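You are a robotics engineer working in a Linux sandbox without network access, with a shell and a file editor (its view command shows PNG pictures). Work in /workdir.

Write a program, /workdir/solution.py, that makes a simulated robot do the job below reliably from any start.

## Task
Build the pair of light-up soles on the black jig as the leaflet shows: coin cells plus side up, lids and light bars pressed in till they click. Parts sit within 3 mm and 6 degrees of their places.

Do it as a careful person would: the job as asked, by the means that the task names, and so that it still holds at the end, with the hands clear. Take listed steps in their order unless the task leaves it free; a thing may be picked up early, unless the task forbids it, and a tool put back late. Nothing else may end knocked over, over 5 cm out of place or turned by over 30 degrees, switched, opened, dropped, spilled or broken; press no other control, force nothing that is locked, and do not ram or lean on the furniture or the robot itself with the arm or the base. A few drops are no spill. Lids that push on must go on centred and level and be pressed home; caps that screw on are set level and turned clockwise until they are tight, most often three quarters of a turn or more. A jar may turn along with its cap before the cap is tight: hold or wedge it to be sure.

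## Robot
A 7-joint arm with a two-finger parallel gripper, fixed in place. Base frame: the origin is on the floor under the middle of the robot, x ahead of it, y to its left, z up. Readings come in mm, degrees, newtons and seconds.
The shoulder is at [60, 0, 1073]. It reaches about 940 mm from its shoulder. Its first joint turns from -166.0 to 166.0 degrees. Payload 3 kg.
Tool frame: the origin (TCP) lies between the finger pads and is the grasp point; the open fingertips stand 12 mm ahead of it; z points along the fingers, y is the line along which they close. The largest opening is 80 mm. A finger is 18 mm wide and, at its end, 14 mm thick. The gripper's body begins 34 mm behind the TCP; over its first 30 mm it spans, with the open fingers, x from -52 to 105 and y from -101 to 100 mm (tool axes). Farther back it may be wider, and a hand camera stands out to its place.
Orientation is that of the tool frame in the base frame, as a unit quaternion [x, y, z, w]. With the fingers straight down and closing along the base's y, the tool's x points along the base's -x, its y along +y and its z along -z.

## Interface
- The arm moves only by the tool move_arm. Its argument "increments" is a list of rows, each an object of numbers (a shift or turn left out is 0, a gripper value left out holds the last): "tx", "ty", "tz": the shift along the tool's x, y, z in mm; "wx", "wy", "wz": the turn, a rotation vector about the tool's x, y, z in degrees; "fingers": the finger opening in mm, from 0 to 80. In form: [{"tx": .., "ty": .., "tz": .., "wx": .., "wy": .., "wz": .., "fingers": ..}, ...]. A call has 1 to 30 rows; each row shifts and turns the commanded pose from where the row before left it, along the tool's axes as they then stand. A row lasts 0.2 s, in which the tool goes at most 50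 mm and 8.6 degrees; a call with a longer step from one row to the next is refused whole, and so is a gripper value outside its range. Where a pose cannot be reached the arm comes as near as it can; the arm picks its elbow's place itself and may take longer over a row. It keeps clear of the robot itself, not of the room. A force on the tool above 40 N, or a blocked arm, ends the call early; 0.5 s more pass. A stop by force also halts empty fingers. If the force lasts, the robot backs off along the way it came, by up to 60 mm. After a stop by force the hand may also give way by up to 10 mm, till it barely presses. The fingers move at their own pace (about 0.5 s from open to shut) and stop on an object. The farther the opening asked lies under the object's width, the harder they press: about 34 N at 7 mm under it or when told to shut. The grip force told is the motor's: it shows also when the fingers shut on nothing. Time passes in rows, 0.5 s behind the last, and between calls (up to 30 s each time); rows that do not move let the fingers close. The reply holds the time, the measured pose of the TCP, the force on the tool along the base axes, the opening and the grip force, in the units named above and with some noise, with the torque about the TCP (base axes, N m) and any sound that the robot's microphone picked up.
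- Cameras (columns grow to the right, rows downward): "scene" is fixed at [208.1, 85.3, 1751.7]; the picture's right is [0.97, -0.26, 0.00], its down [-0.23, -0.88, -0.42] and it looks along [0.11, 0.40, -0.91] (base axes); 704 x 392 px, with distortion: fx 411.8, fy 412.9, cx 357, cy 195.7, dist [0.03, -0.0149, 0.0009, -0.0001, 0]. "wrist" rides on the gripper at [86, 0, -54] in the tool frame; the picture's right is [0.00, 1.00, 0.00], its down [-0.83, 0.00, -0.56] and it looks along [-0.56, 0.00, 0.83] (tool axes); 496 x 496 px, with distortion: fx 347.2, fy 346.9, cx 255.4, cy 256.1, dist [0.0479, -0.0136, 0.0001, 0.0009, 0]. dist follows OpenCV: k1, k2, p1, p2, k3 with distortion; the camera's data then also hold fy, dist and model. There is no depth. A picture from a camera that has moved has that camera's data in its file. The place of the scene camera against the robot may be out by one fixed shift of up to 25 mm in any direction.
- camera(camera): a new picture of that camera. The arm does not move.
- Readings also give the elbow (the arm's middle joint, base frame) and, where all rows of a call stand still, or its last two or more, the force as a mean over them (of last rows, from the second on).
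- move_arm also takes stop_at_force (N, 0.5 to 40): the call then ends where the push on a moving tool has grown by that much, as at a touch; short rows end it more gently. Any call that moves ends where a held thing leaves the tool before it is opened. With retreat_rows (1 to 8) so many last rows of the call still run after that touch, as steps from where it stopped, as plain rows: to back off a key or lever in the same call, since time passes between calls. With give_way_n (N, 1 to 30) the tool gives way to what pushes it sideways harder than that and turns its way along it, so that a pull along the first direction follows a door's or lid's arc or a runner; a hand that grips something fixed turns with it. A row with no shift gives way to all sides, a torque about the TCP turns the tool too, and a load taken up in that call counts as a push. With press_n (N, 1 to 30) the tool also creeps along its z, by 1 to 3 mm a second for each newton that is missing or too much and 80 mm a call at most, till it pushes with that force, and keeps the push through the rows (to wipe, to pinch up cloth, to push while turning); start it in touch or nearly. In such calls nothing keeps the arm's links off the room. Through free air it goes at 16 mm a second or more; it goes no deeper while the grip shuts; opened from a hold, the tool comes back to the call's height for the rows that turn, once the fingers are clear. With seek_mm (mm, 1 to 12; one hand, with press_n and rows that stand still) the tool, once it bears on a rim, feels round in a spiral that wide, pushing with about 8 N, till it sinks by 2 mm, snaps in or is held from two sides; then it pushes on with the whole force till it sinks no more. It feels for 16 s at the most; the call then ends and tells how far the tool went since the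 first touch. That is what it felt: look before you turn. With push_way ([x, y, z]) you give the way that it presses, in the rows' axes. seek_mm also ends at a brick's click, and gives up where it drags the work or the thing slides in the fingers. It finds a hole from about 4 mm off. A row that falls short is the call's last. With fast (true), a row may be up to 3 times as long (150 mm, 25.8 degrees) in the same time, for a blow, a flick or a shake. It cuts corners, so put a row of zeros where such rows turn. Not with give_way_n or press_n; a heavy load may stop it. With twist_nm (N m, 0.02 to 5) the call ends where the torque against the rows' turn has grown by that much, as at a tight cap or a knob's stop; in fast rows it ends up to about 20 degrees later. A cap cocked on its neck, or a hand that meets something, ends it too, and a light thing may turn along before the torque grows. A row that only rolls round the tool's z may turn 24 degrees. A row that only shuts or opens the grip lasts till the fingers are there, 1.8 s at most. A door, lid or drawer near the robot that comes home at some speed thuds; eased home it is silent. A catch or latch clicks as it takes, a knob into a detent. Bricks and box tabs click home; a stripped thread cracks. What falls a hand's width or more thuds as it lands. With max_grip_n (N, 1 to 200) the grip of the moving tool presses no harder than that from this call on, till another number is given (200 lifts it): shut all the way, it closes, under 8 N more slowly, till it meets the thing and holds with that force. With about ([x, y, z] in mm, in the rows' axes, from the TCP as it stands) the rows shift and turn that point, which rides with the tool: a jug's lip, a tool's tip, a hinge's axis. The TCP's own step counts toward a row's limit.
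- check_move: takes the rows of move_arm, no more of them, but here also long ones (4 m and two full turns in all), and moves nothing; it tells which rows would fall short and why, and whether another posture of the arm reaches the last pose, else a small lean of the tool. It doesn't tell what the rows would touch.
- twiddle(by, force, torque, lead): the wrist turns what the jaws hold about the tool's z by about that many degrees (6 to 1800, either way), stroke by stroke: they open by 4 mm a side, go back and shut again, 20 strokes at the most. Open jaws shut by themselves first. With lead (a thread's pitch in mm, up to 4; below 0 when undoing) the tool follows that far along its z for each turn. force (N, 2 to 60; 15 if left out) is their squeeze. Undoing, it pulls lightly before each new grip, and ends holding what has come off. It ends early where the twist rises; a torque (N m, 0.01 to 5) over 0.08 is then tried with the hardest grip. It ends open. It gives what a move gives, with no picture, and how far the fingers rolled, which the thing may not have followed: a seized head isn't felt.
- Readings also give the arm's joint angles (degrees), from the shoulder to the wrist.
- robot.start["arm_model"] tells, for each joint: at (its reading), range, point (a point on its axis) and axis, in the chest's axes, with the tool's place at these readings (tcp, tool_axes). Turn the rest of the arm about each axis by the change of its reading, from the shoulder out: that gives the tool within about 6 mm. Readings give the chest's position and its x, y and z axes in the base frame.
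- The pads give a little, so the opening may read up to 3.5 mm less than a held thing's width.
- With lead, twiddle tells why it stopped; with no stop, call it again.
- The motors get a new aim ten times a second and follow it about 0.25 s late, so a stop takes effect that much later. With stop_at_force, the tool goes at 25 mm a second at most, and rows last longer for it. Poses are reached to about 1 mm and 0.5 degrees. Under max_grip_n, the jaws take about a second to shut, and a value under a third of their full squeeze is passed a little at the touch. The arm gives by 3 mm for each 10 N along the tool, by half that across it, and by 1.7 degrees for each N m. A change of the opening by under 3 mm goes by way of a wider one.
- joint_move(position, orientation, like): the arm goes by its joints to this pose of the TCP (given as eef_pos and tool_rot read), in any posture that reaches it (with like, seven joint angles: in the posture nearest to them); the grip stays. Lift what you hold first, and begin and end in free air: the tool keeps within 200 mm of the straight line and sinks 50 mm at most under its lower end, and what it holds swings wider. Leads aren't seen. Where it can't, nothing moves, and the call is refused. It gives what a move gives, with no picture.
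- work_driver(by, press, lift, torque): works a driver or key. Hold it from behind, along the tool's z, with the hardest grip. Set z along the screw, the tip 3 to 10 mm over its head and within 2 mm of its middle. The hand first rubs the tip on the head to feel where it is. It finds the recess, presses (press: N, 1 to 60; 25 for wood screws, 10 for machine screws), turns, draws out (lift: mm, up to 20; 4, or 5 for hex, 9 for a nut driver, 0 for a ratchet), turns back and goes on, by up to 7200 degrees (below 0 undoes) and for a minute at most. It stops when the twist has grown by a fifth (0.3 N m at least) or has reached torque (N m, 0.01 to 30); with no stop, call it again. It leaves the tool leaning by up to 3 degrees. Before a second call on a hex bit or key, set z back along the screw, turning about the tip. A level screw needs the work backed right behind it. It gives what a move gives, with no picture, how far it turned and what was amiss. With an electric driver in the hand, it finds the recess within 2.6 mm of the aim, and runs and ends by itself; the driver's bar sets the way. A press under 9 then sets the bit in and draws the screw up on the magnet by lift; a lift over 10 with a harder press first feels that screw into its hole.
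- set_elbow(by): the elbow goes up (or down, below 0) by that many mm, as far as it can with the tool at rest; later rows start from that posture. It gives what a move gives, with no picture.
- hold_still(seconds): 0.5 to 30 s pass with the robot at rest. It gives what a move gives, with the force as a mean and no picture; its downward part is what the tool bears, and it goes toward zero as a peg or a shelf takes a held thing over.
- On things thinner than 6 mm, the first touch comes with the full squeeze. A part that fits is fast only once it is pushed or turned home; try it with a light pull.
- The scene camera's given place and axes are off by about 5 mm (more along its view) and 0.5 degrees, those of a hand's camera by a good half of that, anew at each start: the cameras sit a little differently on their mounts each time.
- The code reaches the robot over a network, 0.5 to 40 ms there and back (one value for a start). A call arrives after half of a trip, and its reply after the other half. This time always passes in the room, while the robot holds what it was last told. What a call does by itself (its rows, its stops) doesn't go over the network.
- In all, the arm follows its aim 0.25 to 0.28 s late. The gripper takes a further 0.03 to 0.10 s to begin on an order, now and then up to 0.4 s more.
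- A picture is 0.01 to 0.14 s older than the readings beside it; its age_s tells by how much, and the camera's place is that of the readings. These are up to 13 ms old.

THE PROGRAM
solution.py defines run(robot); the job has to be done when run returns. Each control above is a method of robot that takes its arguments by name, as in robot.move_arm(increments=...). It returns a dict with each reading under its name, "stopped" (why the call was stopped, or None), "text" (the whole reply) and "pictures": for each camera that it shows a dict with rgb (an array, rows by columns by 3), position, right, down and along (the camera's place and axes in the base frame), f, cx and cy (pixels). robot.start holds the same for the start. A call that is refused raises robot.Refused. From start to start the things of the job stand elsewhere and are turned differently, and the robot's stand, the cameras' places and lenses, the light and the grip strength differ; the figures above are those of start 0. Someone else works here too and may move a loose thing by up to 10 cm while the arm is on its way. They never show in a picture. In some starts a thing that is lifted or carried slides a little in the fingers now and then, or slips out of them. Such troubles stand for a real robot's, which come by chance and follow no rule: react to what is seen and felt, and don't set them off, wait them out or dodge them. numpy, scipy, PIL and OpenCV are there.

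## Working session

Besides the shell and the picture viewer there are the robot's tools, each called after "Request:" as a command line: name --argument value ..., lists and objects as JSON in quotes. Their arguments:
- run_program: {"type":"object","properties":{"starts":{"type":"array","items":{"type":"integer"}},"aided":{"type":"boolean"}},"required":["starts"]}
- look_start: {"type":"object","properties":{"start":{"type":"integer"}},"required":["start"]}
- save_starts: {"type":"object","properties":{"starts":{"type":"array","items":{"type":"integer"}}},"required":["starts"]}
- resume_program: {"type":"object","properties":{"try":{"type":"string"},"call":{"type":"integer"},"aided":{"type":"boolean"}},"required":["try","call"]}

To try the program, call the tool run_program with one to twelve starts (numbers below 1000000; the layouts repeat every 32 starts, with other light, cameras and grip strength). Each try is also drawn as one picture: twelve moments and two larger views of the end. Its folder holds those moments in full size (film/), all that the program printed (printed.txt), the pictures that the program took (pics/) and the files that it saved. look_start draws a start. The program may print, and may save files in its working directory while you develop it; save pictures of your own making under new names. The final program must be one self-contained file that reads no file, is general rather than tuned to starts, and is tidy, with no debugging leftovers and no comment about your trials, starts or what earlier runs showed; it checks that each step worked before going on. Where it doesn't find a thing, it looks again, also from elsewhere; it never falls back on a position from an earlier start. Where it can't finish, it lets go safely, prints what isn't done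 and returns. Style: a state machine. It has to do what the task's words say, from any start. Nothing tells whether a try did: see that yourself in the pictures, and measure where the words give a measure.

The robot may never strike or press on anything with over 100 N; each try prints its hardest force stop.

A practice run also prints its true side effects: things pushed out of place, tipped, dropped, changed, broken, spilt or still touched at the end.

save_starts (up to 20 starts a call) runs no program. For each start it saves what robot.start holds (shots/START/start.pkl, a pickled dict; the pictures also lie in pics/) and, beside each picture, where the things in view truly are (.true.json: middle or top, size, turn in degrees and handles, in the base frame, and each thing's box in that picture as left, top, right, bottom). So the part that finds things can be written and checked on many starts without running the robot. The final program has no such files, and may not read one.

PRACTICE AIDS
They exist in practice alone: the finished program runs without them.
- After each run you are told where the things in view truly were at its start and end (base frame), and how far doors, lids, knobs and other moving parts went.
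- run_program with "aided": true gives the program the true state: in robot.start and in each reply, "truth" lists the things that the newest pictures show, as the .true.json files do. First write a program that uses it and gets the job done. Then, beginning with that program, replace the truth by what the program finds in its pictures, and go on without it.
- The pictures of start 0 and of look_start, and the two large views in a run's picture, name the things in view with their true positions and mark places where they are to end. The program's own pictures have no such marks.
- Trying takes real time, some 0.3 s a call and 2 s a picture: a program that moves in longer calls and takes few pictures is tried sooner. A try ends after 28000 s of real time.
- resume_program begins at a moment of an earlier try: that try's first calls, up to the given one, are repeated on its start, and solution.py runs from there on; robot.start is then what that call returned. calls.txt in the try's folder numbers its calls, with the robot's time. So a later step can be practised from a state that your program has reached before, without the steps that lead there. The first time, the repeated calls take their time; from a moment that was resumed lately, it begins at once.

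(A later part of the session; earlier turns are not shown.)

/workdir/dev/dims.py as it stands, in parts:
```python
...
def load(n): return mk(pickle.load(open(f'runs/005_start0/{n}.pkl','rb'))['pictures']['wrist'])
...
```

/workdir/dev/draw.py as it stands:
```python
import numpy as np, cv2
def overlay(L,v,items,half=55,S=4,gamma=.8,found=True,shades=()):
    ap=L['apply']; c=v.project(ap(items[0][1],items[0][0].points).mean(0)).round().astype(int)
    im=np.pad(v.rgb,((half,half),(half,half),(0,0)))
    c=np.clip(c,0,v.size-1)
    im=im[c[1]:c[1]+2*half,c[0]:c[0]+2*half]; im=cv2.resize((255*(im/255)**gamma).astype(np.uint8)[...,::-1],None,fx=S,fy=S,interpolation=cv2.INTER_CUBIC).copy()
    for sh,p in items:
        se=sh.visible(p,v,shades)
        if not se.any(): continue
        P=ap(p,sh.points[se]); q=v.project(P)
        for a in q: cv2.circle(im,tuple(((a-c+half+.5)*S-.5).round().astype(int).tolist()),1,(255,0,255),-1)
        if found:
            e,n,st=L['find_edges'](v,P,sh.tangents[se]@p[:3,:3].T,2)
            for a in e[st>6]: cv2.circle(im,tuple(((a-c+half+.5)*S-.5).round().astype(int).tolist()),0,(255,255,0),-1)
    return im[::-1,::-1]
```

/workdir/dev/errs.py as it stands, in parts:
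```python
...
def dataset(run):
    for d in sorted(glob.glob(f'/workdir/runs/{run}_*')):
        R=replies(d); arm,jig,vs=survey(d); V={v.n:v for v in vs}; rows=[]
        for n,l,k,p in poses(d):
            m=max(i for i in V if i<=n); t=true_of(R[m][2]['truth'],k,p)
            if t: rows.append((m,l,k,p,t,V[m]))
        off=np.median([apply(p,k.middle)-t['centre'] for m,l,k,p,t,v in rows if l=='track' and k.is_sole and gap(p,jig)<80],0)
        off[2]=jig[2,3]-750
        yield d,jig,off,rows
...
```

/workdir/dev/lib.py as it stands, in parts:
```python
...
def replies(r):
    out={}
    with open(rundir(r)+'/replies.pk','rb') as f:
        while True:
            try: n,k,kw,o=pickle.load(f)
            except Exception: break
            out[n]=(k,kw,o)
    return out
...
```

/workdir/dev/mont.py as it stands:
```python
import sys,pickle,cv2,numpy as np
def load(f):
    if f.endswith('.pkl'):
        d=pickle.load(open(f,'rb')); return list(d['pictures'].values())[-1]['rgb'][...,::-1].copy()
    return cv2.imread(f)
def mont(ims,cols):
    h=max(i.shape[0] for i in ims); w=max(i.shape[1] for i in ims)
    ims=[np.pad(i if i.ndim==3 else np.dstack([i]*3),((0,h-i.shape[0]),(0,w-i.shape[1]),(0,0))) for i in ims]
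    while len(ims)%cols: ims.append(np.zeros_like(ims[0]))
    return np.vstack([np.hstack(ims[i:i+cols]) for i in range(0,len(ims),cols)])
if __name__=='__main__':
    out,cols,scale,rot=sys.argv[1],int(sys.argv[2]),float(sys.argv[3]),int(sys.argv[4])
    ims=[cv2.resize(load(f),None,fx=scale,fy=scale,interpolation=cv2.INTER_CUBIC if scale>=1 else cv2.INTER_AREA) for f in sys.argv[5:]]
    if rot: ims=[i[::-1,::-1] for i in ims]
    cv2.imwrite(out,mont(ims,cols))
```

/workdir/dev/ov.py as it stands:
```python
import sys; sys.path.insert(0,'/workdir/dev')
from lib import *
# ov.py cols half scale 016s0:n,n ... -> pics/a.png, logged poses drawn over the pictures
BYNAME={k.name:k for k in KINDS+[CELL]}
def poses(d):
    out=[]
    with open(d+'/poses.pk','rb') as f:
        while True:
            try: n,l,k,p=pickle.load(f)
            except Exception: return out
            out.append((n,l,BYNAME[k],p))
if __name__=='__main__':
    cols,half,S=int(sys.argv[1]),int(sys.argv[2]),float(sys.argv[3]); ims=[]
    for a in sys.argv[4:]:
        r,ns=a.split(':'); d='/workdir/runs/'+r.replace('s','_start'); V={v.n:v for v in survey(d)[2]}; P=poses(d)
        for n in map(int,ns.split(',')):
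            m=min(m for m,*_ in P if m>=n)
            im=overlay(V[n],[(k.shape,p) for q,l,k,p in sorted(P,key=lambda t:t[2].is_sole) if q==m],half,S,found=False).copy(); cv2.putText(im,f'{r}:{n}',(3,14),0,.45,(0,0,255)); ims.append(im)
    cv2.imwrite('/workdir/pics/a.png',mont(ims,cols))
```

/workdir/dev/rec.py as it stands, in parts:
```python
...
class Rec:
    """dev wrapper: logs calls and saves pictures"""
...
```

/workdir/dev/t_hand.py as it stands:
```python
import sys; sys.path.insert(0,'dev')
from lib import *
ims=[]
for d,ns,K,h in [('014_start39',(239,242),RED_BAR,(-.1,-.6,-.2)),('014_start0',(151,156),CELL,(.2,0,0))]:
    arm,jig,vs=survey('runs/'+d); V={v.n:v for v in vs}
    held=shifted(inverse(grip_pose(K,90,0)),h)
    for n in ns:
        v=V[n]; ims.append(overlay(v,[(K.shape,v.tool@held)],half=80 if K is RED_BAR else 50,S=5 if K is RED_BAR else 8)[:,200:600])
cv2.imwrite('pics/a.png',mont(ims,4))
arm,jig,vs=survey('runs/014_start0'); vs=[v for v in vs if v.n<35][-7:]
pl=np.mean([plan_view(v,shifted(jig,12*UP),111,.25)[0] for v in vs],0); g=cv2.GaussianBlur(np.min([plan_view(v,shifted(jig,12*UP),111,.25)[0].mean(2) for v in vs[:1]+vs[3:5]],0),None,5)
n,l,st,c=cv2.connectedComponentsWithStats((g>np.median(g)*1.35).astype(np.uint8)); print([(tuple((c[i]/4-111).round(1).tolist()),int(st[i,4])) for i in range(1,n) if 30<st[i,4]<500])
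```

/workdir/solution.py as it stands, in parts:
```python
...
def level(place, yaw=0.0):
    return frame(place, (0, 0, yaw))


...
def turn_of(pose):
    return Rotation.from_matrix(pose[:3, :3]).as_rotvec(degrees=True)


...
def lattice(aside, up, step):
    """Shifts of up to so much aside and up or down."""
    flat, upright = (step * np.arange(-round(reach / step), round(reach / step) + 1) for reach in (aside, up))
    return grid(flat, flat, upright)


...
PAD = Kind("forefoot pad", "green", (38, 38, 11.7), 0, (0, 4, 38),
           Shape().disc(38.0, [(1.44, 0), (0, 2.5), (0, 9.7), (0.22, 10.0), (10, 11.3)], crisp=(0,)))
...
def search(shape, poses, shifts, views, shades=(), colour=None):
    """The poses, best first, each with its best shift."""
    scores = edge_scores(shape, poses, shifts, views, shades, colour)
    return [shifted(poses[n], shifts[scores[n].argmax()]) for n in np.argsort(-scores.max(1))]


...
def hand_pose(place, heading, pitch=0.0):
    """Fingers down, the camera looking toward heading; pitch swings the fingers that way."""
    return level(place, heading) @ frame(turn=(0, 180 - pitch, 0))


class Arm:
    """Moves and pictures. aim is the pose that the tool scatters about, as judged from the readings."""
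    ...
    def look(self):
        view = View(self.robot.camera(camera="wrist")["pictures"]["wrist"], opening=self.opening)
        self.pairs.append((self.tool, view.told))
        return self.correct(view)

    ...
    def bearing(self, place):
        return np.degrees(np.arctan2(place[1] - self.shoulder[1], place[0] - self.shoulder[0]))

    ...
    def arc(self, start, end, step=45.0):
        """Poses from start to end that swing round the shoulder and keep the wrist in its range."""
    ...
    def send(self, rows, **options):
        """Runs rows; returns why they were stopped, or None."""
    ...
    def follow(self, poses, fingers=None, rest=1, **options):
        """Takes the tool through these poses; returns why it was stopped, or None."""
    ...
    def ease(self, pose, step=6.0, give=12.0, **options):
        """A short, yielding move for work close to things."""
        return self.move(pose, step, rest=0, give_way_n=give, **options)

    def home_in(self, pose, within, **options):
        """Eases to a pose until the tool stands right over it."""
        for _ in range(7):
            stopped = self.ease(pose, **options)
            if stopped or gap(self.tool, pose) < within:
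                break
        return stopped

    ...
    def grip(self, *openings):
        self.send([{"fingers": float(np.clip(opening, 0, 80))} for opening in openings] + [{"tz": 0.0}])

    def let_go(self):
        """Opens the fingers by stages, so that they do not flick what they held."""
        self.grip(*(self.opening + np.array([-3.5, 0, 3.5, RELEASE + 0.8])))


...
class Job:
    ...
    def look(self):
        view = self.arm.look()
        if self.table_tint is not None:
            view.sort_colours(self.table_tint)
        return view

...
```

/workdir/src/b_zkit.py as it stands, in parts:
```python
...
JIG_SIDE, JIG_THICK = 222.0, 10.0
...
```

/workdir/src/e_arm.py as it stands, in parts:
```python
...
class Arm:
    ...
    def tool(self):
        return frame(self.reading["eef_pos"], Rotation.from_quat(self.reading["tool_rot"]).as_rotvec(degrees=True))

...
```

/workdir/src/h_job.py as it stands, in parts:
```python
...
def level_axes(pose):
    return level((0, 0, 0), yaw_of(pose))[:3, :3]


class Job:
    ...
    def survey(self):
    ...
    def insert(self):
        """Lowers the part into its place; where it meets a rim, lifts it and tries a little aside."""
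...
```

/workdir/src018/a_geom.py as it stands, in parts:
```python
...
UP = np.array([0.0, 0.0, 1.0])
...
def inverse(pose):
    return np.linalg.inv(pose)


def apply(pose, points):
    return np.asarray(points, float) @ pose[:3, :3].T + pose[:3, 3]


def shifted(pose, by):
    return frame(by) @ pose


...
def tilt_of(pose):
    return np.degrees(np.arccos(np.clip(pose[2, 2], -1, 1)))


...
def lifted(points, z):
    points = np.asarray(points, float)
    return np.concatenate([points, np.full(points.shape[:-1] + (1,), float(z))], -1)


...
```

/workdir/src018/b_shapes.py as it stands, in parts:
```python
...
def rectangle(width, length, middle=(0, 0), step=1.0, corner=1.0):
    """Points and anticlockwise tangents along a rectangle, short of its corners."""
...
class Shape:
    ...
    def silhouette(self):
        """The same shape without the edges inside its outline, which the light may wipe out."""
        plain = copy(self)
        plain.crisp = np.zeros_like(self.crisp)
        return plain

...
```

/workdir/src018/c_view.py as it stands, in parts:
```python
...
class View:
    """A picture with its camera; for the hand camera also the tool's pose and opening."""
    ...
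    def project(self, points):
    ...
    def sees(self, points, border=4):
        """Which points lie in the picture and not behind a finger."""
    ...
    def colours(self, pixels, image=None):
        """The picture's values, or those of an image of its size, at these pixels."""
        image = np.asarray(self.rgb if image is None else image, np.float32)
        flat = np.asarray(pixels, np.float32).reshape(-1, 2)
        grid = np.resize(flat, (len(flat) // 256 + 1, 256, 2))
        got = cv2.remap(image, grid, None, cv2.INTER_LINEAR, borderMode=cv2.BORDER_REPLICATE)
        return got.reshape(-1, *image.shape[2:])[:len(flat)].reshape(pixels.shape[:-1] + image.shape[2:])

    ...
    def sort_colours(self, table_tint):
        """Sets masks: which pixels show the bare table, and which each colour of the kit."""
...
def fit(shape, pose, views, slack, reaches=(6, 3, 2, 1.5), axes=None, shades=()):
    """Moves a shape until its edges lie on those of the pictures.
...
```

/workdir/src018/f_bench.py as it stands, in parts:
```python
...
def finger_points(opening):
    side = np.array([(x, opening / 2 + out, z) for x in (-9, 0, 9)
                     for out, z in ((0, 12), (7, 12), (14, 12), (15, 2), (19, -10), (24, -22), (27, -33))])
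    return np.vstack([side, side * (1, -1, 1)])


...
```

```bash
cd /workdir && cat src/d_parts.py; python - <<'E'
import sys; sys.path.insert(0,'dev')
from lib import *
R=replies('/workdir/runs/019_start106')
for t in R[68][2]['truth'][:3]: print(t)
E
```

```text
# ---------------------------------------------------------------- finding parts


def spots(kind, views, middle, half, most=6):
    """Rough poses at which the pictures show the colour and outline of a kind, on middle's level."""
    scale = 4.0 if kind.is_sole else 2.0
    plane = shifted(middle, 0.8 * kind.size * UP)
    hits, looks = 0.0, 1e-3
    for view in views:
        mask, seen = plan_view(view, plane, half, scale, view.masks[kind.colour])
        hits, looks = hits + mask * seen, looks + seen
    plan = np.float32(hits / looks)
    rim = int(np.hypot(*kind.size[:2]) / 2 / scale) + 6
    yaws = np.arange(0, kind.period or 1, 6 if kind.is_sole else 15)
    scores = []
    for yaw in yaws:
        inside = np.zeros((2 * rim + 1, 2 * rim + 1), np.uint8)
        dots = apply(level((0, 0, 0), yaw), lifted(kind.outline, 0))[:, :2] / scale + rim
        cv2.fillPoly(inside, [np.round(dots).astype(np.int32)], 1)
        away = cv2.distanceTransform(1 - inside, cv2.DIST_L2, 3)
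        ring = (away > 1.5) & (away < 5)
        scores.append(cv2.filter2D(plan, -1, (inside / inside.sum() - ring / ring.sum()).astype(np.float32)))
    best, best_yaw = np.max(scores, 0), yaws[np.argmax(scores, 0)]
    found = []
    while best.max() > 0.3 and len(found) < most:
        row, column = np.unravel_index(best.argmax(), best.shape)
        found.append((best.max(), middle @ level((column * scale - half, row * scale - half, 0), best_yaw[row, column])))
        cv2.circle(best, (int(column), int(row)), int(max(30, 0.8 * kind.size[0]) / scale), 0, -1)
    return found


def nearest_views(views, pose, kind, count=3):
    corners = apply(pose, lifted(kind.outline[::3], kind.size[2]))
    whole = [view for view in views if view.sees(corners).mean() > 0.8]
    return sorted(whole, key=lambda view: np.linalg.norm(view.eye - pose[:3, 3]))[:count]


def pin_down(kind, views, rough):
    """The pose of a part that lies flat near a rough pose, and how well the pictures bear it out."""
    views = nearest_views(views, rough, kind)
    yaws = {0: [0], 180: range(0, 180, 10), 360: np.add.outer((0, 180), (-6, -3, 0, 3, 6)).ravel()}[kind.period]
    tries = search(kind.shape, [rough @ level((0, 0, 0), yaw) for yaw in yaws], lattice(6, 0, 1.5), views[:2])
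    fits = [fit(kind.shape, pose, views, (3, 3, 0.2, 0.1, 0.1, 8), (3, 2, 1.5)) for pose in tries[:3]]
    return max(fits, key=lambda result: result[1])


def colour_share(colour, points, views):
    """How many of the points show a colour, in the picture where they are most."""
    return max((view.colours(view.project(points[view.sees(points)]), view.masks[colour]).mean()
                for view in views if view.sees(points).any()), default=0.0)


def identify(kind, views, middle, half):
    """The poses of the parts of a kind that stand upright on the bare table, the surest first."""
    found = []
    for score, rough in spots(kind, views, middle, half, 12):
        bare = colour_share("table", apply(rough, lifted(kind.outline * (1 + 20 / kind.size[:2]), 0)), views)
        if bare > 0.45:
            pose, support = pin_down(kind, views, rough)
            merit = score + 2 * support + bare / 2
            if merit > 2.2 and (support > 0.82 or not kind.is_sole):
                found.append((merit, pose))
    return [pose for _, pose in sorted(found, key=lambda pair: -pair[0])]


def looks_right(kind, pose, views):
    """Whether the colours bear a part out; an empty well, which has a cell's outline, shows its contact."""
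    if kind is CELL:
        return colour_share("copper", apply(pose, lattice(4, 0, 1)), views) < 0.15
    inner = np.vstack([lifted(kind.outline * share, 0.85 * kind.size[2]) for share in (0.55, 0.8)])
    return colour_share(kind.colour, apply(pose, inner), views) > 0.3


def shows_print(pose, views):
    """Whether the face of a cell that looks up carries the plus sign."""
    face = pose @ level(CELL.size * UP * (pose[2, 2] > 0))
    disc = cv2.getStructuringElement(cv2.MORPH_ELLIPSE, (65, 65))
    shades = []
    for view in views:
        grey = plan_view(view, face, 8, 0.25)[0].mean(-1) + 2
        shades.append(grey / cv2.morphologyEx(grey, cv2.MORPH_CLOSE, np.ones((17, 17), np.uint8)))
    return ((np.median(shades, 0) < 0.65) & (disc > 0)).sum() / 16 > 5


def rests(kind, step):
    """The ways in which a part can lie on something level, its middle at the origin."""
    ways = [((0, turn, 0), kind.period or step) for turn in (0, 180)] + [((0, 90, 0), 360)]
    if kind.period and kind.size[1] < 40:
        ways.append(((90, 0, 0), 360))
    return [level((0, 0, 0), yaw) @ frame(turn=turn) @ frame(-kind.middle)
            for turn, period in ways[:1 if kind.is_sole else None] for yaw in range(0, period, step)]


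LEANS = [frame(turn=apply(level((0, 0, 0), way), (lean, 0, 0)))
         for lean, count in ((18, 6), (38, 10), (60, 12)) for way in np.arange(count) * 360 / count]


def comb(kind, views, places, most=6):
    """Middles at which pictures may show a part that rests on one of these places, by its edges alone."""
    poses = rests(kind, 15)[:1 if kind is CELL else None]
    scores, looks = np.zeros((len(poses), len(places))), np.full(len(places), 0.5)
    for view in views:
        seen = view.sees(places, 12)
        if seen.any():
            origin = places[seen][np.linalg.norm(view.project(places[seen]) - view.middle, axis=1).argmin()]
            resting = [shifted(pose, origin - kind.lowest(pose) * UP) for pose in poses]
            scores[:, seen] += edge_scores(kind.shape, resting, places[seen] - origin, [view])
            looks += seen
    scores /= looks
    found = []
    for _ in range(most):
        pose, place = np.unravel_index(scores.argmax(), scores.shape)
        found.append(places[place] - kind.lowest(poses[pose]) * UP)
        scores[:, np.linalg.norm((places - places[place])[:, :2], axis=1) < 12] = 0
    return found


def locate(kind, views, middle, shades=(), leaning=False):
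    """The pose of a part that lies in any way with its middle near a point, and the support for it."""
    colour = None if kind is CASE else kind.colour
    poses = rests(kind, 4 if kind.is_sole else 15 if leaning else 10)
    if leaning:
        leans = LEANS[:6] if kind.is_sole else LEANS[:16] if kind.period else LEANS
        poses += [lean @ pose for lean in leans for pose in poses[:None if kind.period else 2]]
    shifts = lattice(10 if kind.is_sole else 5, 7.5, 2.5) if colour else lattice(3, 6, 1.5)
    best = (-np.inf, None, 0.0)
    tries = search(kind.shape, [shifted(pose, middle) for pose in poses], shifts, views, shades, colour)
    # The outline says little about which face is up, so the best pose is also tried rolled over.
    rolled = [tries[0] @ about(kind.middle, frame(turn=(0, turn, 0))) for turn in (90, 180, 270) if not kind.is_sole]
    for guess in tries[:12] + rolled:
        pose, support = fit(kind.shape, guess, views, (3, 3, 3, 10, 10, 10), (5, 4, 3, 2, 1.5), shades=shades)
        merit = (support - 0.45) * sum(kind.shape.visible(pose, view, shades).sum() for view in views)
        if support > 0 and merit > best[0] and looks_right(kind, pose, views):
            best = (merit, pose, support)
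    return best[1:]


def settle(kind, pose, support, views, ground, shades):
    """A located part's pose: flat on the ground if that fits as well, and a cell's turned as its print shows."""
    up = pose[2, :3]
    face = np.sign(up) * (abs(up) == abs(up).max())
    flat = pose @ about(kind.middle, turn_between(face, up))
    drop = kind.lowest(flat) - ground
    if face @ up > 0.9 and abs(drop) < 3:
        flat, flat_support = fit(kind.shape, shifted(flat, -drop * UP), views, (2, 2, 0.01, 0.01, 0.01, 4), (3, 2, 1.5),
                                 shades=shades)
        if flat_support > support - 0.08:
            pose = flat
    if kind is CELL and (pose[2, 2] > 0) != shows_print(pose, views):
        pose = pose @ about(kind.middle, frame(turn=(0, 180, 0)))
    return pose


{'name': 'left trainer sole', 'centre': [413.0, 564.0, 761.0], 'size': [72.0, 181.0, 22.0], 'yaw': -45.0, 'tilt': 0, 'foot_top_z': [750.0, 772.0]}
{'name': 'battery case', 'centre': [139.0, 681.0, 748.0], 'size': [29.0, 35.0, 16.0], 'yaw': -28.0, 'tilt': 0, 'foot_top_z': [740.0, 755.0]}
{'name': 'coin cell', 'centre': [311.0, 785.0, 759.0], 'size': [20.0, 20.0, 3.0], 'yaw': -30.0, 'tilt': 0, 'foot_top_z': [757.0, 760.0]}
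```

```bash
cd /workdir && cat > dev/slides.py <<'E'
import sys; sys.path.insert(0,'/workdir/dev')
from errs import *
for run in sys.argv[1:]:
  for d,jig,off,rows in dataset(run):
    ref=None; last=None
    for m,l,k,p,t,v in rows:
        if l not in('gripped','in hand'): continue
        loc=apply(inverse(v.tool),np.array(t['centre'])+off)
        if l=='gripped': ref=(loc,t['tilt']); last=ref; continue
        if np.linalg.norm(loc-last[0])>1.7 or abs(t['tilt']-last[1])>3:
            print(d[-12:],m,k.name,'tool-frame move',loc-ref[0],'tilt',ref[1],t['tilt'], 'pitch %.0f'%(180-tilt_of(v.tool)))
            last=(loc,t['tilt'])
E
python dev/slides.py 018 019
```

```text
/018_start84 208 battery lid tool-frame move [ 0.43 -1.31  1.15] tilt 0 1 pitch 0
/018_start88 128 battery case tool-frame move [ 0.69 -0.7   1.71] tilt 0 0 pitch 0
/018_start88 203 coin cell tool-frame move [ 0.21  0.08 -0.72] tilt 6 15 pitch 22
019_start106 68 right sole tool-frame move [3.78 0.6  0.49] tilt 0 1 pitch 0
019_start106 128 right sole tool-frame move [ 4.63  1.14 -1.17] tilt 0 2 pitch 0
019_start106 284 battery lid tool-frame move [-0.66 -0.13 -0.47] tilt 3 34 pitch 32
/019_start89 375 forefoot pad tool-frame move [-0.24  0.7  -0.22] tilt 4 0 pitch 4
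/019_start90 347 forefoot pad tool-frame move [ 0.69  0.02 -1.18] tilt 4 0 pitch 17
/019_start92 376 forefoot pad tool-frame move [-0.06  0.92 -0.  ] tilt 5 1 pitch 4
/019_start94 471 red light bar tool-frame move [-0.84  0.53  0.4 ] tilt 5 1 pitch 6
/019_start94 782 red light bar tool-frame move [-0.14 -0.05  0.33] tilt 0 4 pitch 1
```

```bash
cd /workdir && python dev/ov.py 3 110 2 019s106:279,282,284,64,68,359 && cat dev/draw.py
```

```text
import numpy as np, cv2
def overlay(L,v,items,half=55,S=4,gamma=.8,found=True,shades=()):
    ap=L['apply']; c=v.project(ap(items[0][1],items[0][0].points).mean(0)).round().astype(int)
    im=np.pad(v.rgb,((half,half),(half,half),(0,0)))
    c=np.clip(c,0,v.size-1)
    im=im[c[1]:c[1]+2*half,c[0]:c[0]+2*half]; im=cv2.resize((255*(im/255)**gamma).astype(np.uint8)[...,::-1],None,fx=S,fy=S,interpolation=cv2.INTER_CUBIC).copy()
    for sh,p in items:
        se=sh.visible(p,v,shades)
        if not se.any(): continue
        P=ap(p,sh.points[se]); q=v.project(P)
        for a in q: cv2.circle(im,tuple(((a-c+half+.5)*S-.5).round().astype(int).tolist()),1,(255,0,255),-1)
        if found:
            e,n,st=L['find_edges'](v,P,sh.tangents[se]@p[:3,:3].T,2)
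            for a in e[st>6]: cv2.circle(im,tuple(((a-c+half+.5)*S-.5).round().astype(int).tolist()),0,(255,255,0),-1)
    return im[::-1,::-1]
```

View /workdir/pics/a.png

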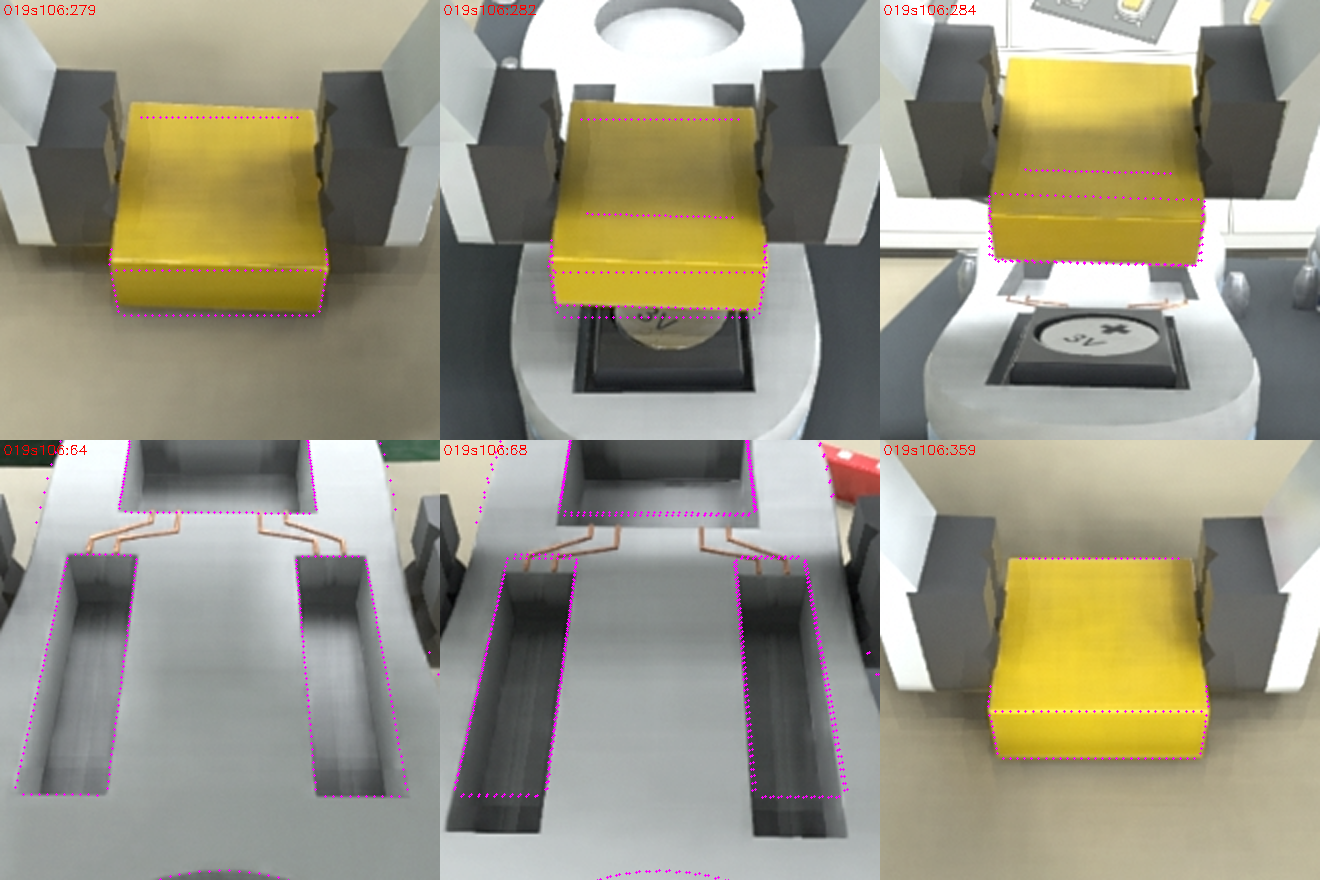

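```bash
cd /workdir && nproc && free -g | head -2 && cat > dev/mk_hand.py <<'E'
import sys; sys.path.insert(0,'/workdir/dev')
from ov import *
out=[]
for run in ('017','018','019'):
  for d in sorted(glob.glob(f'/workdir/runs/{run}_*')):
    if not os.path.exists(d+'/cal.pk'): continue
    R=replies(d); arm,jig,vs=survey(d); V={v.n:v for v in vs}
    v0=vs[0]; ring=np.vstack([rectangle(JIG_SIDE+m,JIG_SIDE+m,step=4)[0] for m in (30,50,70)]); ring=apply(shifted(jig,-10*UP),lifted(ring,0))
    for v0 in vs:
        if v0.sees(ring).mean()>0.6: break
    tint=np.median(v0.colours(v0.project(ring[v0.sees(ring)]),v0.tint),0)
    cnt=0; held=None
    for n,l,k,p in poses(d):
        m=max(i for i in V if i<=n); v=V[m]
        if l=='gripped': cnt=0; held=inverse(v.tool)@p
        if l=='in hand' and cnt<2:
            cnt+=1
            out.append((d.split('/')[-1].replace('_start','s'),m,k.name,v.tool@held,R[m][2]['pictures']['wrist'],v.pose,v.tool,v.opening,tint))
pickle.dump(out,open('/workdir/dev/hand.pk','wb')); print(len(out))
E
python dev/mk_hand.py; ls -la dev/hand.pk
```

```text
2
               total        used        free      shared  buff/cache   available
Mem:               3           0           3           0           0           3
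722
-rw-r--r-- 1 agent agent 533640576 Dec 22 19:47 dev/hand.pk
```

```bash
cd /workdir && cat > dev/t_hand.py <<'E'
import sys; sys.path.insert(0,'/workdir/dev')
from ov import *
from collections import defaultdict
def data():
    for name,m,k,p,pic,vp,vt,op,tint in pickle.load(open('/workdir/dev/hand.pk','rb')):
        v=View(pic,vt,op); v.pose=vp; v.sort_colours(tint)
        yield f'{name}:{m}',BYNAME[k],p,v
def still_of(kind,pose,view):
    axes=level_axes(view.tool); outline = kind.shape if kind.is_sole else kind.shape.silhouette()
    return max(fit(s, pose, [view], (0.05, 0.05, 0.05, 0.2, 0.2, 0.2), (2, 1.5), axes)[1] for s in (outline,kind.shape))
if __name__=='__main__':
    S=defaultdict(list)
    for name,k,p,v in data():
        s=still_of(k,p,v); S[k.name.split()[-1]].append(s)
        if s<0.7: print(name,k.name,'%.2f'%s,'pitch %.0f'%(180-tilt_of(v.tool)))
    for k in S: print(k,len(S[k]),np.percentile(S[k],[0,5,25,50,100]))
E
python dev/t_hand.py
```

```text
017s70:392 forefoot pad 0.16 pitch 0
017s70:394 forefoot pad 0.22 pitch 0
017s74:467 blue light bar 0.68 pitch 8
017s75:340 forefoot pad 0.16 pitch 0
017s75:342 forefoot pad 0.15 pitch 3
017s75:365 forefoot pad 0.53 pitch 0
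017s75:367 forefoot pad 0.54 pitch 2
017s77:147 coin cell 0.65 pitch 8
017s77:444 forefoot pad 0.21 pitch 0
017s77:446 forefoot pad 0.17 pitch 2
017s80:439 forefoot pad 0.66 pitch 0
017s80:467 forefoot pad 0.64 pitch 0
017s81:68 right sole 0.66 pitch 0
017s81:70 right sole 0.67 pitch 0
017s81:428 forefoot pad 0.15 pitch 0
017s81:430 forefoot pad 0.23 pitch 0
017s82:367 blue light bar 0.68 pitch 0
017s82:484 forefoot pad 0.61 pitch 0
017s82:486 forefoot pad 0.59 pitch 1
017s83:166 coin cell 0.64 pitch 0
017s83:255 red light bar 0.67 pitch 0
017s83:350 forefoot pad 0.52 pitch 0
017s83:352 forefoot pad 0.45 pitch 3
018s72:392 forefoot pad 0.57 pitch 0
018s72:394 forefoot pad 0.59 pitch 2
018s73:145 coin cell 0.60 pitch 8
018s79:188 coin cell 0.69 pitch 0
018s79:190 coin cell 0.69 pitch 0
018s79:417 forefoot pad 0.51 pitch 0
018s79:419 forefoot pad 0.51 pitch 2
018s79:442 forefoot pad 0.68 pitch 0
018s84:394 forefoot pad 0.68 pitch 0
018s84:396 forefoot pad 0.70 pitch 0
018s85:381 forefoot pad 0.12 pitch 0
018s85:383 forefoot pad 0.22 pitch 0
018s86:369 forefoot pad 0.36 pitch 12
018s86:371 forefoot pad 0.41 pitch 13
018s86:394 forefoot pad 0.53 pitch 0
018s86:396 forefoot pad 0.58 pitch 1
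018s87:418 forefoot pad 0.36 pitch 0
018s87:420 forefoot pad 0.55 pitch 0
018s88:128 battery case 0.21 pitch 0
018s88:130 battery case 0.24 pitch 1
018s88:198 coin cell 0.00 pitch 8
018s88:200 coin cell 0.00 pitch 8
018s88:443 forefoot pad 0.68 pitch 0
019s106:68 right sole 0.39 pitch 0
019s106:70 right sole 0.39 pitch 0
019s106:282 battery lid 0.37 pitch 0
019s106:284 battery lid 0.31 pitch 32
019s91:180 coin cell 0.69 pitch 3
019s91:384 forefoot pad 0.56 pitch 4
019s91:386 forefoot pad 0.56 pitch 3
019s92:347 forefoot pad 0.53 pitch 2
019s92:349 forefoot pad 0.53 pitch 3
019s94:159 coin cell 0.67 pitch 2
019s94:441 red light bar 0.65 pitch 1
019s94:445 red light bar 0.57 pitch 0
019s94:533 red light bar 0.69 pitch 1
019s94:595 red light bar 0.66 pitch 0
019s94:658 red light bar 0.66 pitch 1
019s94:660 red light bar 0.68 pitch 1
019s94:720 red light bar 0.66 pitch 1
019s94:722 red light bar 0.66 pitch 0
019s94:975 red light bar 0.70 pitch 0
019s94:1011 red light bar 0.66 pitch 0
sole 103 [0.39 0.74 0.89 0.9  0.92]
case 99 [0.21 0.84 0.91 0.95 1.  ]
cell 100 [0.   0.67 0.79 0.88 1.  ]
lid 104 [0.31 0.82 0.94 0.97 1.  ]
bar 222 [0.57 0.69 0.81 0.86 1.  ]
pad 94 [0.12 0.17 0.56 0.8  1.  ]
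```

```bash
cd /workdir && python dev/ov.py 4 100 1.7 018s88:128,198,200 019s91:384 019s92:347,372,374,376,382,389,398,417
```

```text
Traceback (most recent call last):
  File "/workdir/dev/ov.py", line 18, in <module>
    im=overlay(V[n],[(k.shape,p) for q,l,k,p in sorted(P,key=lambda t:t[2].is_sole) if q==m],half,S,found=False).copy(); cv2.putText(im,f'{r}:{n}',(3,14),0,.45,(0,0,255)); ims.append(im)
               ~^^^
KeyError: 372
```

View /workdir/pics/a.png

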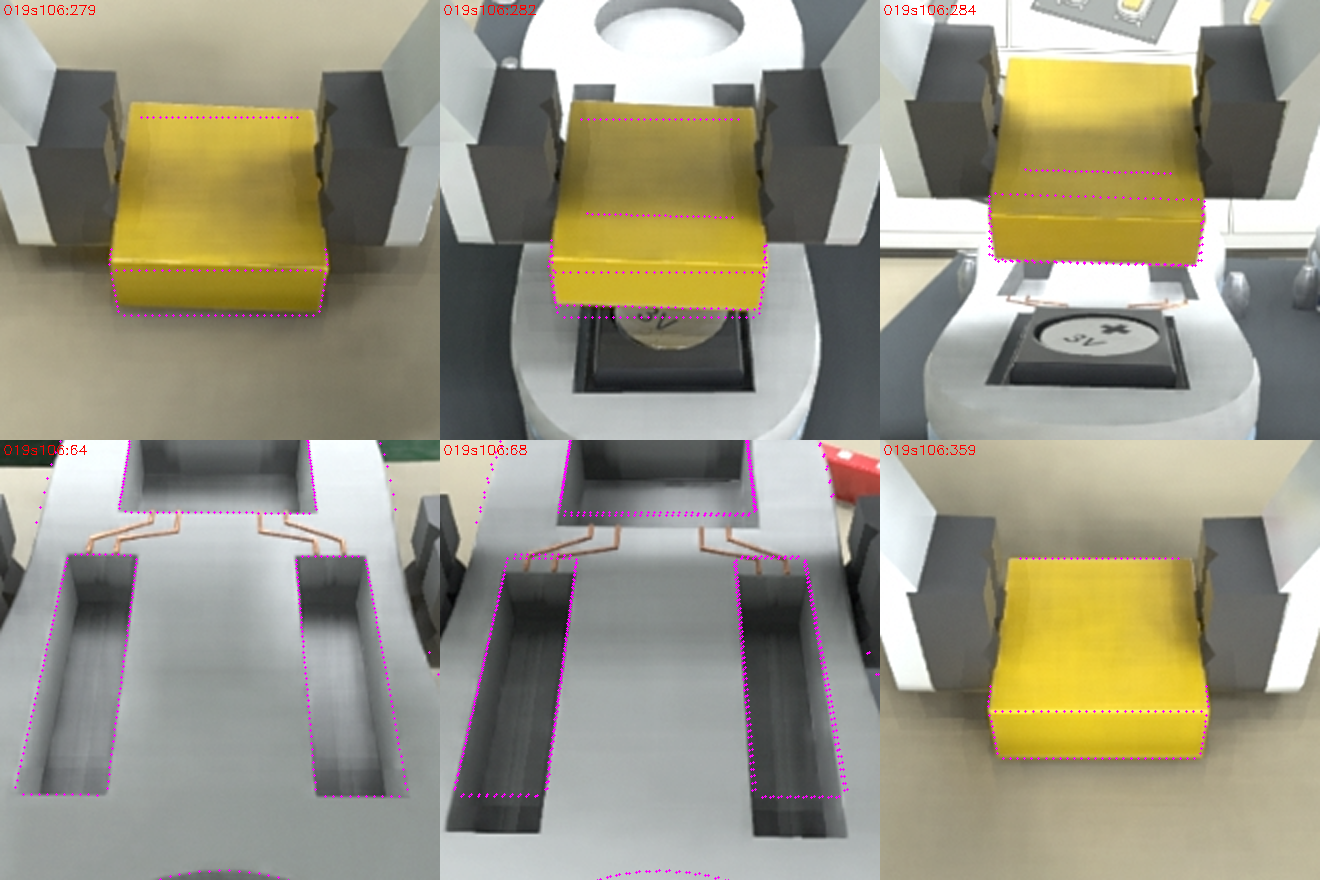

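```bash
cd /workdir && awk '$1>=335 && $1<=520' runs/019_start92/steps.txt | cut -c1-150
```

```text
335 == forefoot pad in the left sole [202.9 556.2 740.4] pitch 0.02 twist 20.28 width 38
337 track forefoot pad 0.56 [2.0 -1.3] 0.00
342 at [0.2 -0.1 0.1]
344 gripped forefoot pad 36.10 0.84 [-0.0 -0.0 -1.0]
347 in hand forefoot pad 0.53
347 maybe slid forefoot pad 0.87 [0.3 0.0 0.5] [-0.1 2.9 0.0]
347 !! slid
349 in hand forefoot pad 0.88
349 track left sole 0.76 [-0.1 0.6] 0.21
351 in hand forefoot pad 0.86
351 track left sole 0.65 [-0.1 -0.2] 0.00
358 down [-0.2 0.2 5.4] left 0.51 False [0.4 -0.6 1.1] 
362 track left sole 0.91 [-1.4 0.1] -0.31
362 track forefoot pad 0.97 [0.1 0.1] -0.00
365 pressed 4.00 0.06 
366 == forefoot pad in the right sole [541.4 370.5 740.2] pitch 0.00 twist 17.23 width 38
368 track forefoot pad 0.89 [-0.3 -0.2] -0.00
371 at [-0.4 -0.0 0.0]
373 gripped forefoot pad 36.30 0.77 [0.1 0.0 -1.2]
376 in hand forefoot pad 0.91
376 track right sole 0.70 [0.1 0.1] -0.04
378 in hand forefoot pad 0.86
378 track right sole 0.60 [0.1 0.1] 0.28
380 down [-0.2 0.3 5.6] left 1.34 False [-0.5 -0.2 1.7] 
380 !! hop
382 in hand forefoot pad 0.83
382 track right sole 0.61 [0.2 0.1] -0.00
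387 down [-0.4 0.5 5.5] left 1.25 False [-0.3 -0.1 2.0] 
387 !! hop
389 in hand forefoot pad 0.80
389 track right sole 0.63 [-0.7 0.1] -0.38
392 down [-0.1 -0.4 5.9] left 1.65 True [0.0 -0.3 1.8] 
392 !! hop
394 in hand forefoot pad 0.83
394 track right sole 0.66 [0.8 0.1] 0.06
396 down [-0.8 0.0 5.7] left 1.45 False [-0.4 -1.0 2.2] 
396 !! hop
398 in hand forefoot pad 0.80
398 track right sole 0.53 [-0.0 0.0] 0.03
400 down [0.2 0.3 5.6] left 1.35 False [-1.1 0.0 3.9] 
400 !! hop
402 in hand forefoot pad 0.86
402 track right sole 0.59 [0.2 0.1] 0.05
407 down [-0.4 1.5 5.7] left 1.45 False [-0.4 -1.9 4.0] 
407 !! hop
409 in hand forefoot pad 0.78
409 track right sole 0.60 [0.1 -0.3] -0.39
411 down [-0.5 -1.0 5.8] left 1.56 True [-0.4 0.1 0.1] 
411 !! hop
413 in hand forefoot pad 0.79
413 track right sole 0.55 [0.0 0.2] 0.24
415 down [-0.3 0.7 5.7] left 1.46 False [-0.1 -0.1 2.6] 
415 !! hop
417 in hand forefoot pad 0.82
417 track right sole 0.75 [0.1 1.1] 0.58
425 down [0.9 0.8 5.6] left 1.37 False [-0.6 -1.9 3.4] 
425 !! hop
427 in hand forefoot pad 0.80
427 track right sole 0.63 [-0.3 0.1] 0.13
435 down [-0.6 2.0 5.7] left 1.47 True [-1.1 -0.2 1.1] 
435 !! hop
437 in hand forefoot pad 0.79
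437 track right sole 0.54 [0.2 -1.4] -0.23
445 down [0.6 -1.9 5.6] left 1.37 False [-0.3 -1.6 4.0] 
445 !! hop
447 in hand forefoot pad 0.80
447 track right sole 0.63 [0.2 -1.0] -0.42
454 down [1.1 -0.2 5.5] left 1.28 False [-0.1 -1.1 3.3] 
454 !! hop
456 in hand forefoot pad 0.82
456 track right sole 0.64 [0.0 -0.2] 0.13
464 down [-2.6 -0.1 5.9] left 1.68 False [-0.3 -0.5 3.5] 
464 !! hop
466 !! set down [535.3 498.7 755.1] 4.24
471 elbow [9.7 57.5 44.4 89.9 -42.4 51.4 -159.3] [28.4 47.5 20.1 92.0 -14.9 43.7 -173.7]
477 sighting 0.95 [179.3 39.4 5.9]
477 examined 0.87 [179.4 41.5 5.3] 1.00
477 found [179.3 41.1 5.8] 0.00
477 == forefoot pad in the right sole [534.8 500.8 740.3] pitch 0.00 twist 18.62 width 38
479 track forefoot pad 0.92 [0.7 -0.4] 0.00
485 at [-0.0 0.0 0.3]
487 gripped forefoot pad 36.10 0.96 [-0.1 0.0 -0.7]
490 in hand forefoot pad 0.93
490 track right sole 0.66 [0.0 -0.1] -0.14
492 in hand forefoot pad 0.96
492 track right sole 0.73 [-0.1 0.2] 0.01
494 down [0.2 0.5 4.0] left 0.32 False [-0.1 0.3 -0.6] 
498 track right sole 0.83 [-0.6 0.0] -0.39
498 track forefoot pad 0.99 [0.3 0.4] -0.00
501 pressed 4.00 0.13 
506 track left sole 0.84 [0.1 0.4] 0.06
506 final left sole [-2.0 0.4]
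506 track right sole 0.87 [-0.2 0.2] 0.04
506 final right sole [-0.4 0.2]
506 track battery lid 0.97 [0.4 -0.4] 0.08
506 final battery lid in the left sole [0.4 -0.4]
506 track battery lid 0.98 [-0.5 0.4] -0.58
506 final battery lid in the right sole [-0.5 0.4]
506 track red light bar 0.97 [-0.1 -0.1] 0.16
506 final red light bar in the left sole [-0.1 -0.1]
506 track red light bar 0.89 [0.1 0.4] 0.42
506 final red light bar in the right sole [0.1 0.4]
506 track blue light bar 0.99 [-0.1 -0.1] -0.44
506 final blue light bar in the left sole [-0.1 -0.1]
506 track blue light bar 0.85 [-0.1 0.4] 0.10
506 final blue light bar in the right sole [-0.1 0.4]
506 track forefoot pad 0.98 [-0.0 0.2] -0.00
506 final forefoot pad in the left sole [-0.0 0.2]
506 track forefoot pad 0.91 [0.2 0.5] -0.00
506 final forefoot pad in the right sole [0.2 0.5]
```

```bash
cd /workdir && python - <<'E'
import sys; sys.path.insert(0,'dev')
from lib import *
for r,ns in (('019_start92',(353,355,358,380,387,396,400,494)),('019_start90',(351,356)),):
    d='runs/'+r; R=replies(d); arm,jig,vs=survey(d)
    for n in ns:
        arm.reading=R[n][2]; t=arm.tool
        print(r,n,'roll %.1f'%np.degrees(np.arcsin(t[2,1])),'lowest finger corner over sole top %.2f'%(apply(t,finger_points(arm.opening))[:,2].min()-jig[2,3]-22))
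E
cat dev/rec.py; sed -n 330,346p runs/019_start92/calls.txt | cut -c1-200
```

```text
019_start92 353 roll -2.2 lowest finger corner over sole top 2.14
019_start92 355 roll -2.2 lowest finger corner over sole top 2.24
019_start92 358 roll -2.1 lowest finger corner over sole top -0.01
019_start92 380 roll -3.8 lowest finger corner over sole top -0.14
019_start92 387 roll -3.7 lowest finger corner over sole top -0.13
019_start92 396 roll -3.8 lowest finger corner over sole top -0.04
019_start92 400 roll -4.1 lowest finger corner over sole top -0.28
019_start92 494 roll -1.7 lowest finger corner over sole top -0.00
019_start90 351 roll -3.6 lowest finger corner over sole top -0.09
019_start90 356 roll -3.6 lowest finger corner over sole top -0.06
import pickle as _pk
class Rec:
    """dev wrapper: logs calls and saves pictures"""
    def __init__(s, r):
        s.r = r; s.start = r.start; s.Refused = r.Refused; s.n = 0; s.log = open('log.txt', 'w'); s.all = open('replies.pk', 'wb')
        _pk.dump((0, 'start', {}, r.start), s.all)
    def __getattr__(s, k):
        def f(**kw):
            out = getattr(s.r, k)(**kw); s.n += 1
            _pk.dump((s.n, k, kw, out), s.all); s.all.flush()
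            if k != 'camera':
                t = ' | '.join(l for l in out['text'].splitlines() if not l.startswith(('chest', 'elbow', 'joints allow')))
                print(s.n, k, len(kw.get('increments', [])), {a: b for a, b in kw.items() if a != 'increments'}, t, file=s.log, flush=True)
            else: print(s.n, 'camera', kw['camera'], file=s.log, flush=True)
            return out
        return f
330 402.6 s move_arm
331 402.6 s camera
332 404.0 s move_arm
333 406.4 s move_arm
334 407.7 s move_arm
335 408.8 s move_arm
336 411.3 s move_arm
337 411.4 s camera
338 412.8 s move_arm
339 414.5 s move_arm
340 415.2 s move_arm
341 416.0 s move_arm
342 417.1 s move_arm
343 418.2 s move_arm
344 418.2 s camera
345 419.9 s move_arm
346 422.4 s move_arm
```

```bash
cd /workdir && cp -r src src019 && cat > dev/x_pad.py <<'E'

def _replies(d):
    out={}
    with open(d+'/replies.pk','rb') as f:
        while True:
            try: n,k,kw,o=_pk.load(f)
            except Exception: break
            if n==0: return o
def note(*a): pass
def run(robot):
    d='/workdir/runs/019_start92'
    robot=Rec(robot); st=robot.start; robot.start=_replies(d); arm=Arm(robot); arm.reading=st; arm.aim=arm.tool
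    jig,arm.mount,arm.mount_error,arm.reading_shift=_pk.load(open(d+'/cal.pk','rb'))
    pose=level((204.9,555,jig[2,3]-10))
    np.set_printoptions(suppress=True,precision=1)
    for force in (200,14,7):
      for gz in (1.5,2.5,4,5.5,7):
        for rep in (0,1):
            head=arm.bearing(pose[:3,3])+20+25*rep
            tool=hand_pose(pose[:3,3]+(0,0,gz+12),head)
            arm.follow(arm.arc(arm.aim,shifted(tool,45*UP)),fingers=48,max_grip_n=force)
            v=arm.look(); g=search(PAD.shape,[pose],lattice(3,0,0.75),[v])[0]
            pose,s0=fit(PAD.shape,g,[v],(1.5,1.5,.02,.02,.02,.01),(3,2,1.5))
            tool=hand_pose(pose[:3,3]+(0,0,gz+12),head)
            arm.ease(shifted(tool,20*UP),step=8); arm.home_in(shifted(tool,5*UP),0.8,step=4); arm.ease(tool,step=2.5)
            arm.grip(0); arm.send([{'tz':0.0}]*3); v=arm.look(); ax=level_axes(v.tool)
            p0=shifted(pose,ax[:,1]*((v.tool[:3,3]-pose[:3,3])@ax[:,1]))
            gs=[p0,search(PAD.shape,[p0],np.outer(np.arange(-1,4,.25),UP),[v])[0]]
            p,s=max((fit(PAD.shape,g,[v],(0.2,0.03,2,4,4,0.1),(4,3,2,1.5),ax) for g in gs),key=lambda r:r[1])
            t=min((t for t in robot.last['truth'] if 'pad' in t['name']),key=lambda t:np.linalg.norm(t['centre']-pose[:3,3]))
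            print('F',force,'gz',gz,'open',arm.opening,'sup %.2f'%s,'move',(apply(p,PAD.middle)-apply(p0,PAD.middle))@ax,'turn',turn_of(p@inverse(p0))@ax,'true tilt',t['tilt'],t['centre'][2],file=open('x.txt','a'))
            arm.let_go(); arm.ease(shifted(tool,20*UP),step=8)
E
sed -i 's/out = getattr(s.r, k)(\*\*kw); s.n += 1/out = getattr(s.r, k)(**kw); s.n += 1; s.last = out/' dev/rec.py && cat src/*.py dev/rec.py dev/x_pad.py > solution.py
```

```text
(no output)
```

Request:
resume_program --try "019_start92" --call 335 --aided true

```text
start 92: the program ran to its end; ended at 754 s after 311 calls; force stops 1, the hardest at 40 N; side effects: none; picture: runs/020_start92/film.png
truly, at the start (base frame, mm): left trainer sole middle [267.0, 740.0, 751.0], turned -46.0 degrees; battery case middle [403.0, 385.0, 748.0], turned -120.0 degrees; coin cell middle [225.0, 809.0, 759.0], turned -36.0 degrees; forefoot pad middle [203.0, 555.0, 746.0], turned -38.0 degrees; right trainer sole middle [522.0, 473.0, 751.0], turned -44.0 degrees; battery case middle [298.0, 408.0, 748.0], turned -34.0 degrees; coin cell middle [636.0, 447.0, 759.0], turned -33.0 degrees; forefoot pad middle [541.0, 370.0, 746.0], turned -144.0 degrees; light bar middle [193.0, 623.0, 746.0], turned -93.0 degrees; light bar middle [85.0, 710.0, 746.0], turned -54.0 degrees; battery lid middle [240.0, 437.0, 744.0], turned 140.0 degrees; light bar middle [433.0, 245.0, 746.0], turned 87.0 degrees; light bar middle [467.0, 320.0, 746.0], turned -36.0 degrees; battery lid middle [359.0, 353.0, 744.0], turned -113.0 degrees
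truly, at the end (base frame, mm): left trainer sole middle [342.0, 635.0, 761.0], turned -45.0 degrees; forefoot pad middle [220.0, 568.0, 746.0], turned -35.0 degrees; right trainer sole middle [415.0, 562.0, 761.0], turned -45.0 degrees; forefoot pad middle [541.0, 370.0, 746.0], turned -144.0 degrees; light bar middle [325.0, 642.0, 771.0], turned 135.0 degrees; light bar middle [349.0, 619.0, 771.0], turned -45.0 degrees; battery lid middle [300.0, 594.0, 775.0], turned 135.0 degrees; light bar middle [422.0, 545.0, 771.0], turned 135.0 degrees; light bar middle [399.0, 569.0, 771.0], turned -45.0 degrees; battery lid middle [374.0, 521.0, 775.0], turned 135.0 degrees; parts board middle [225.0, 809.0, 748.0], turned -36.0 degrees; large top block middle [42.0, 814.0, 759.0], turned -43.0 degrees; small top block middle [-28.0, 744.0, 757.0], turned -42.0 degrees; medium heel part middle [134.0, 905.0, 770.0], turned -42.0 degrees; light-up sole leaflet middle [504.0, 800.0, 873.0], turned -47.0 degrees; medium top block middle [-82.0, 801.0, 758.0], turned -47.0 degrees
```

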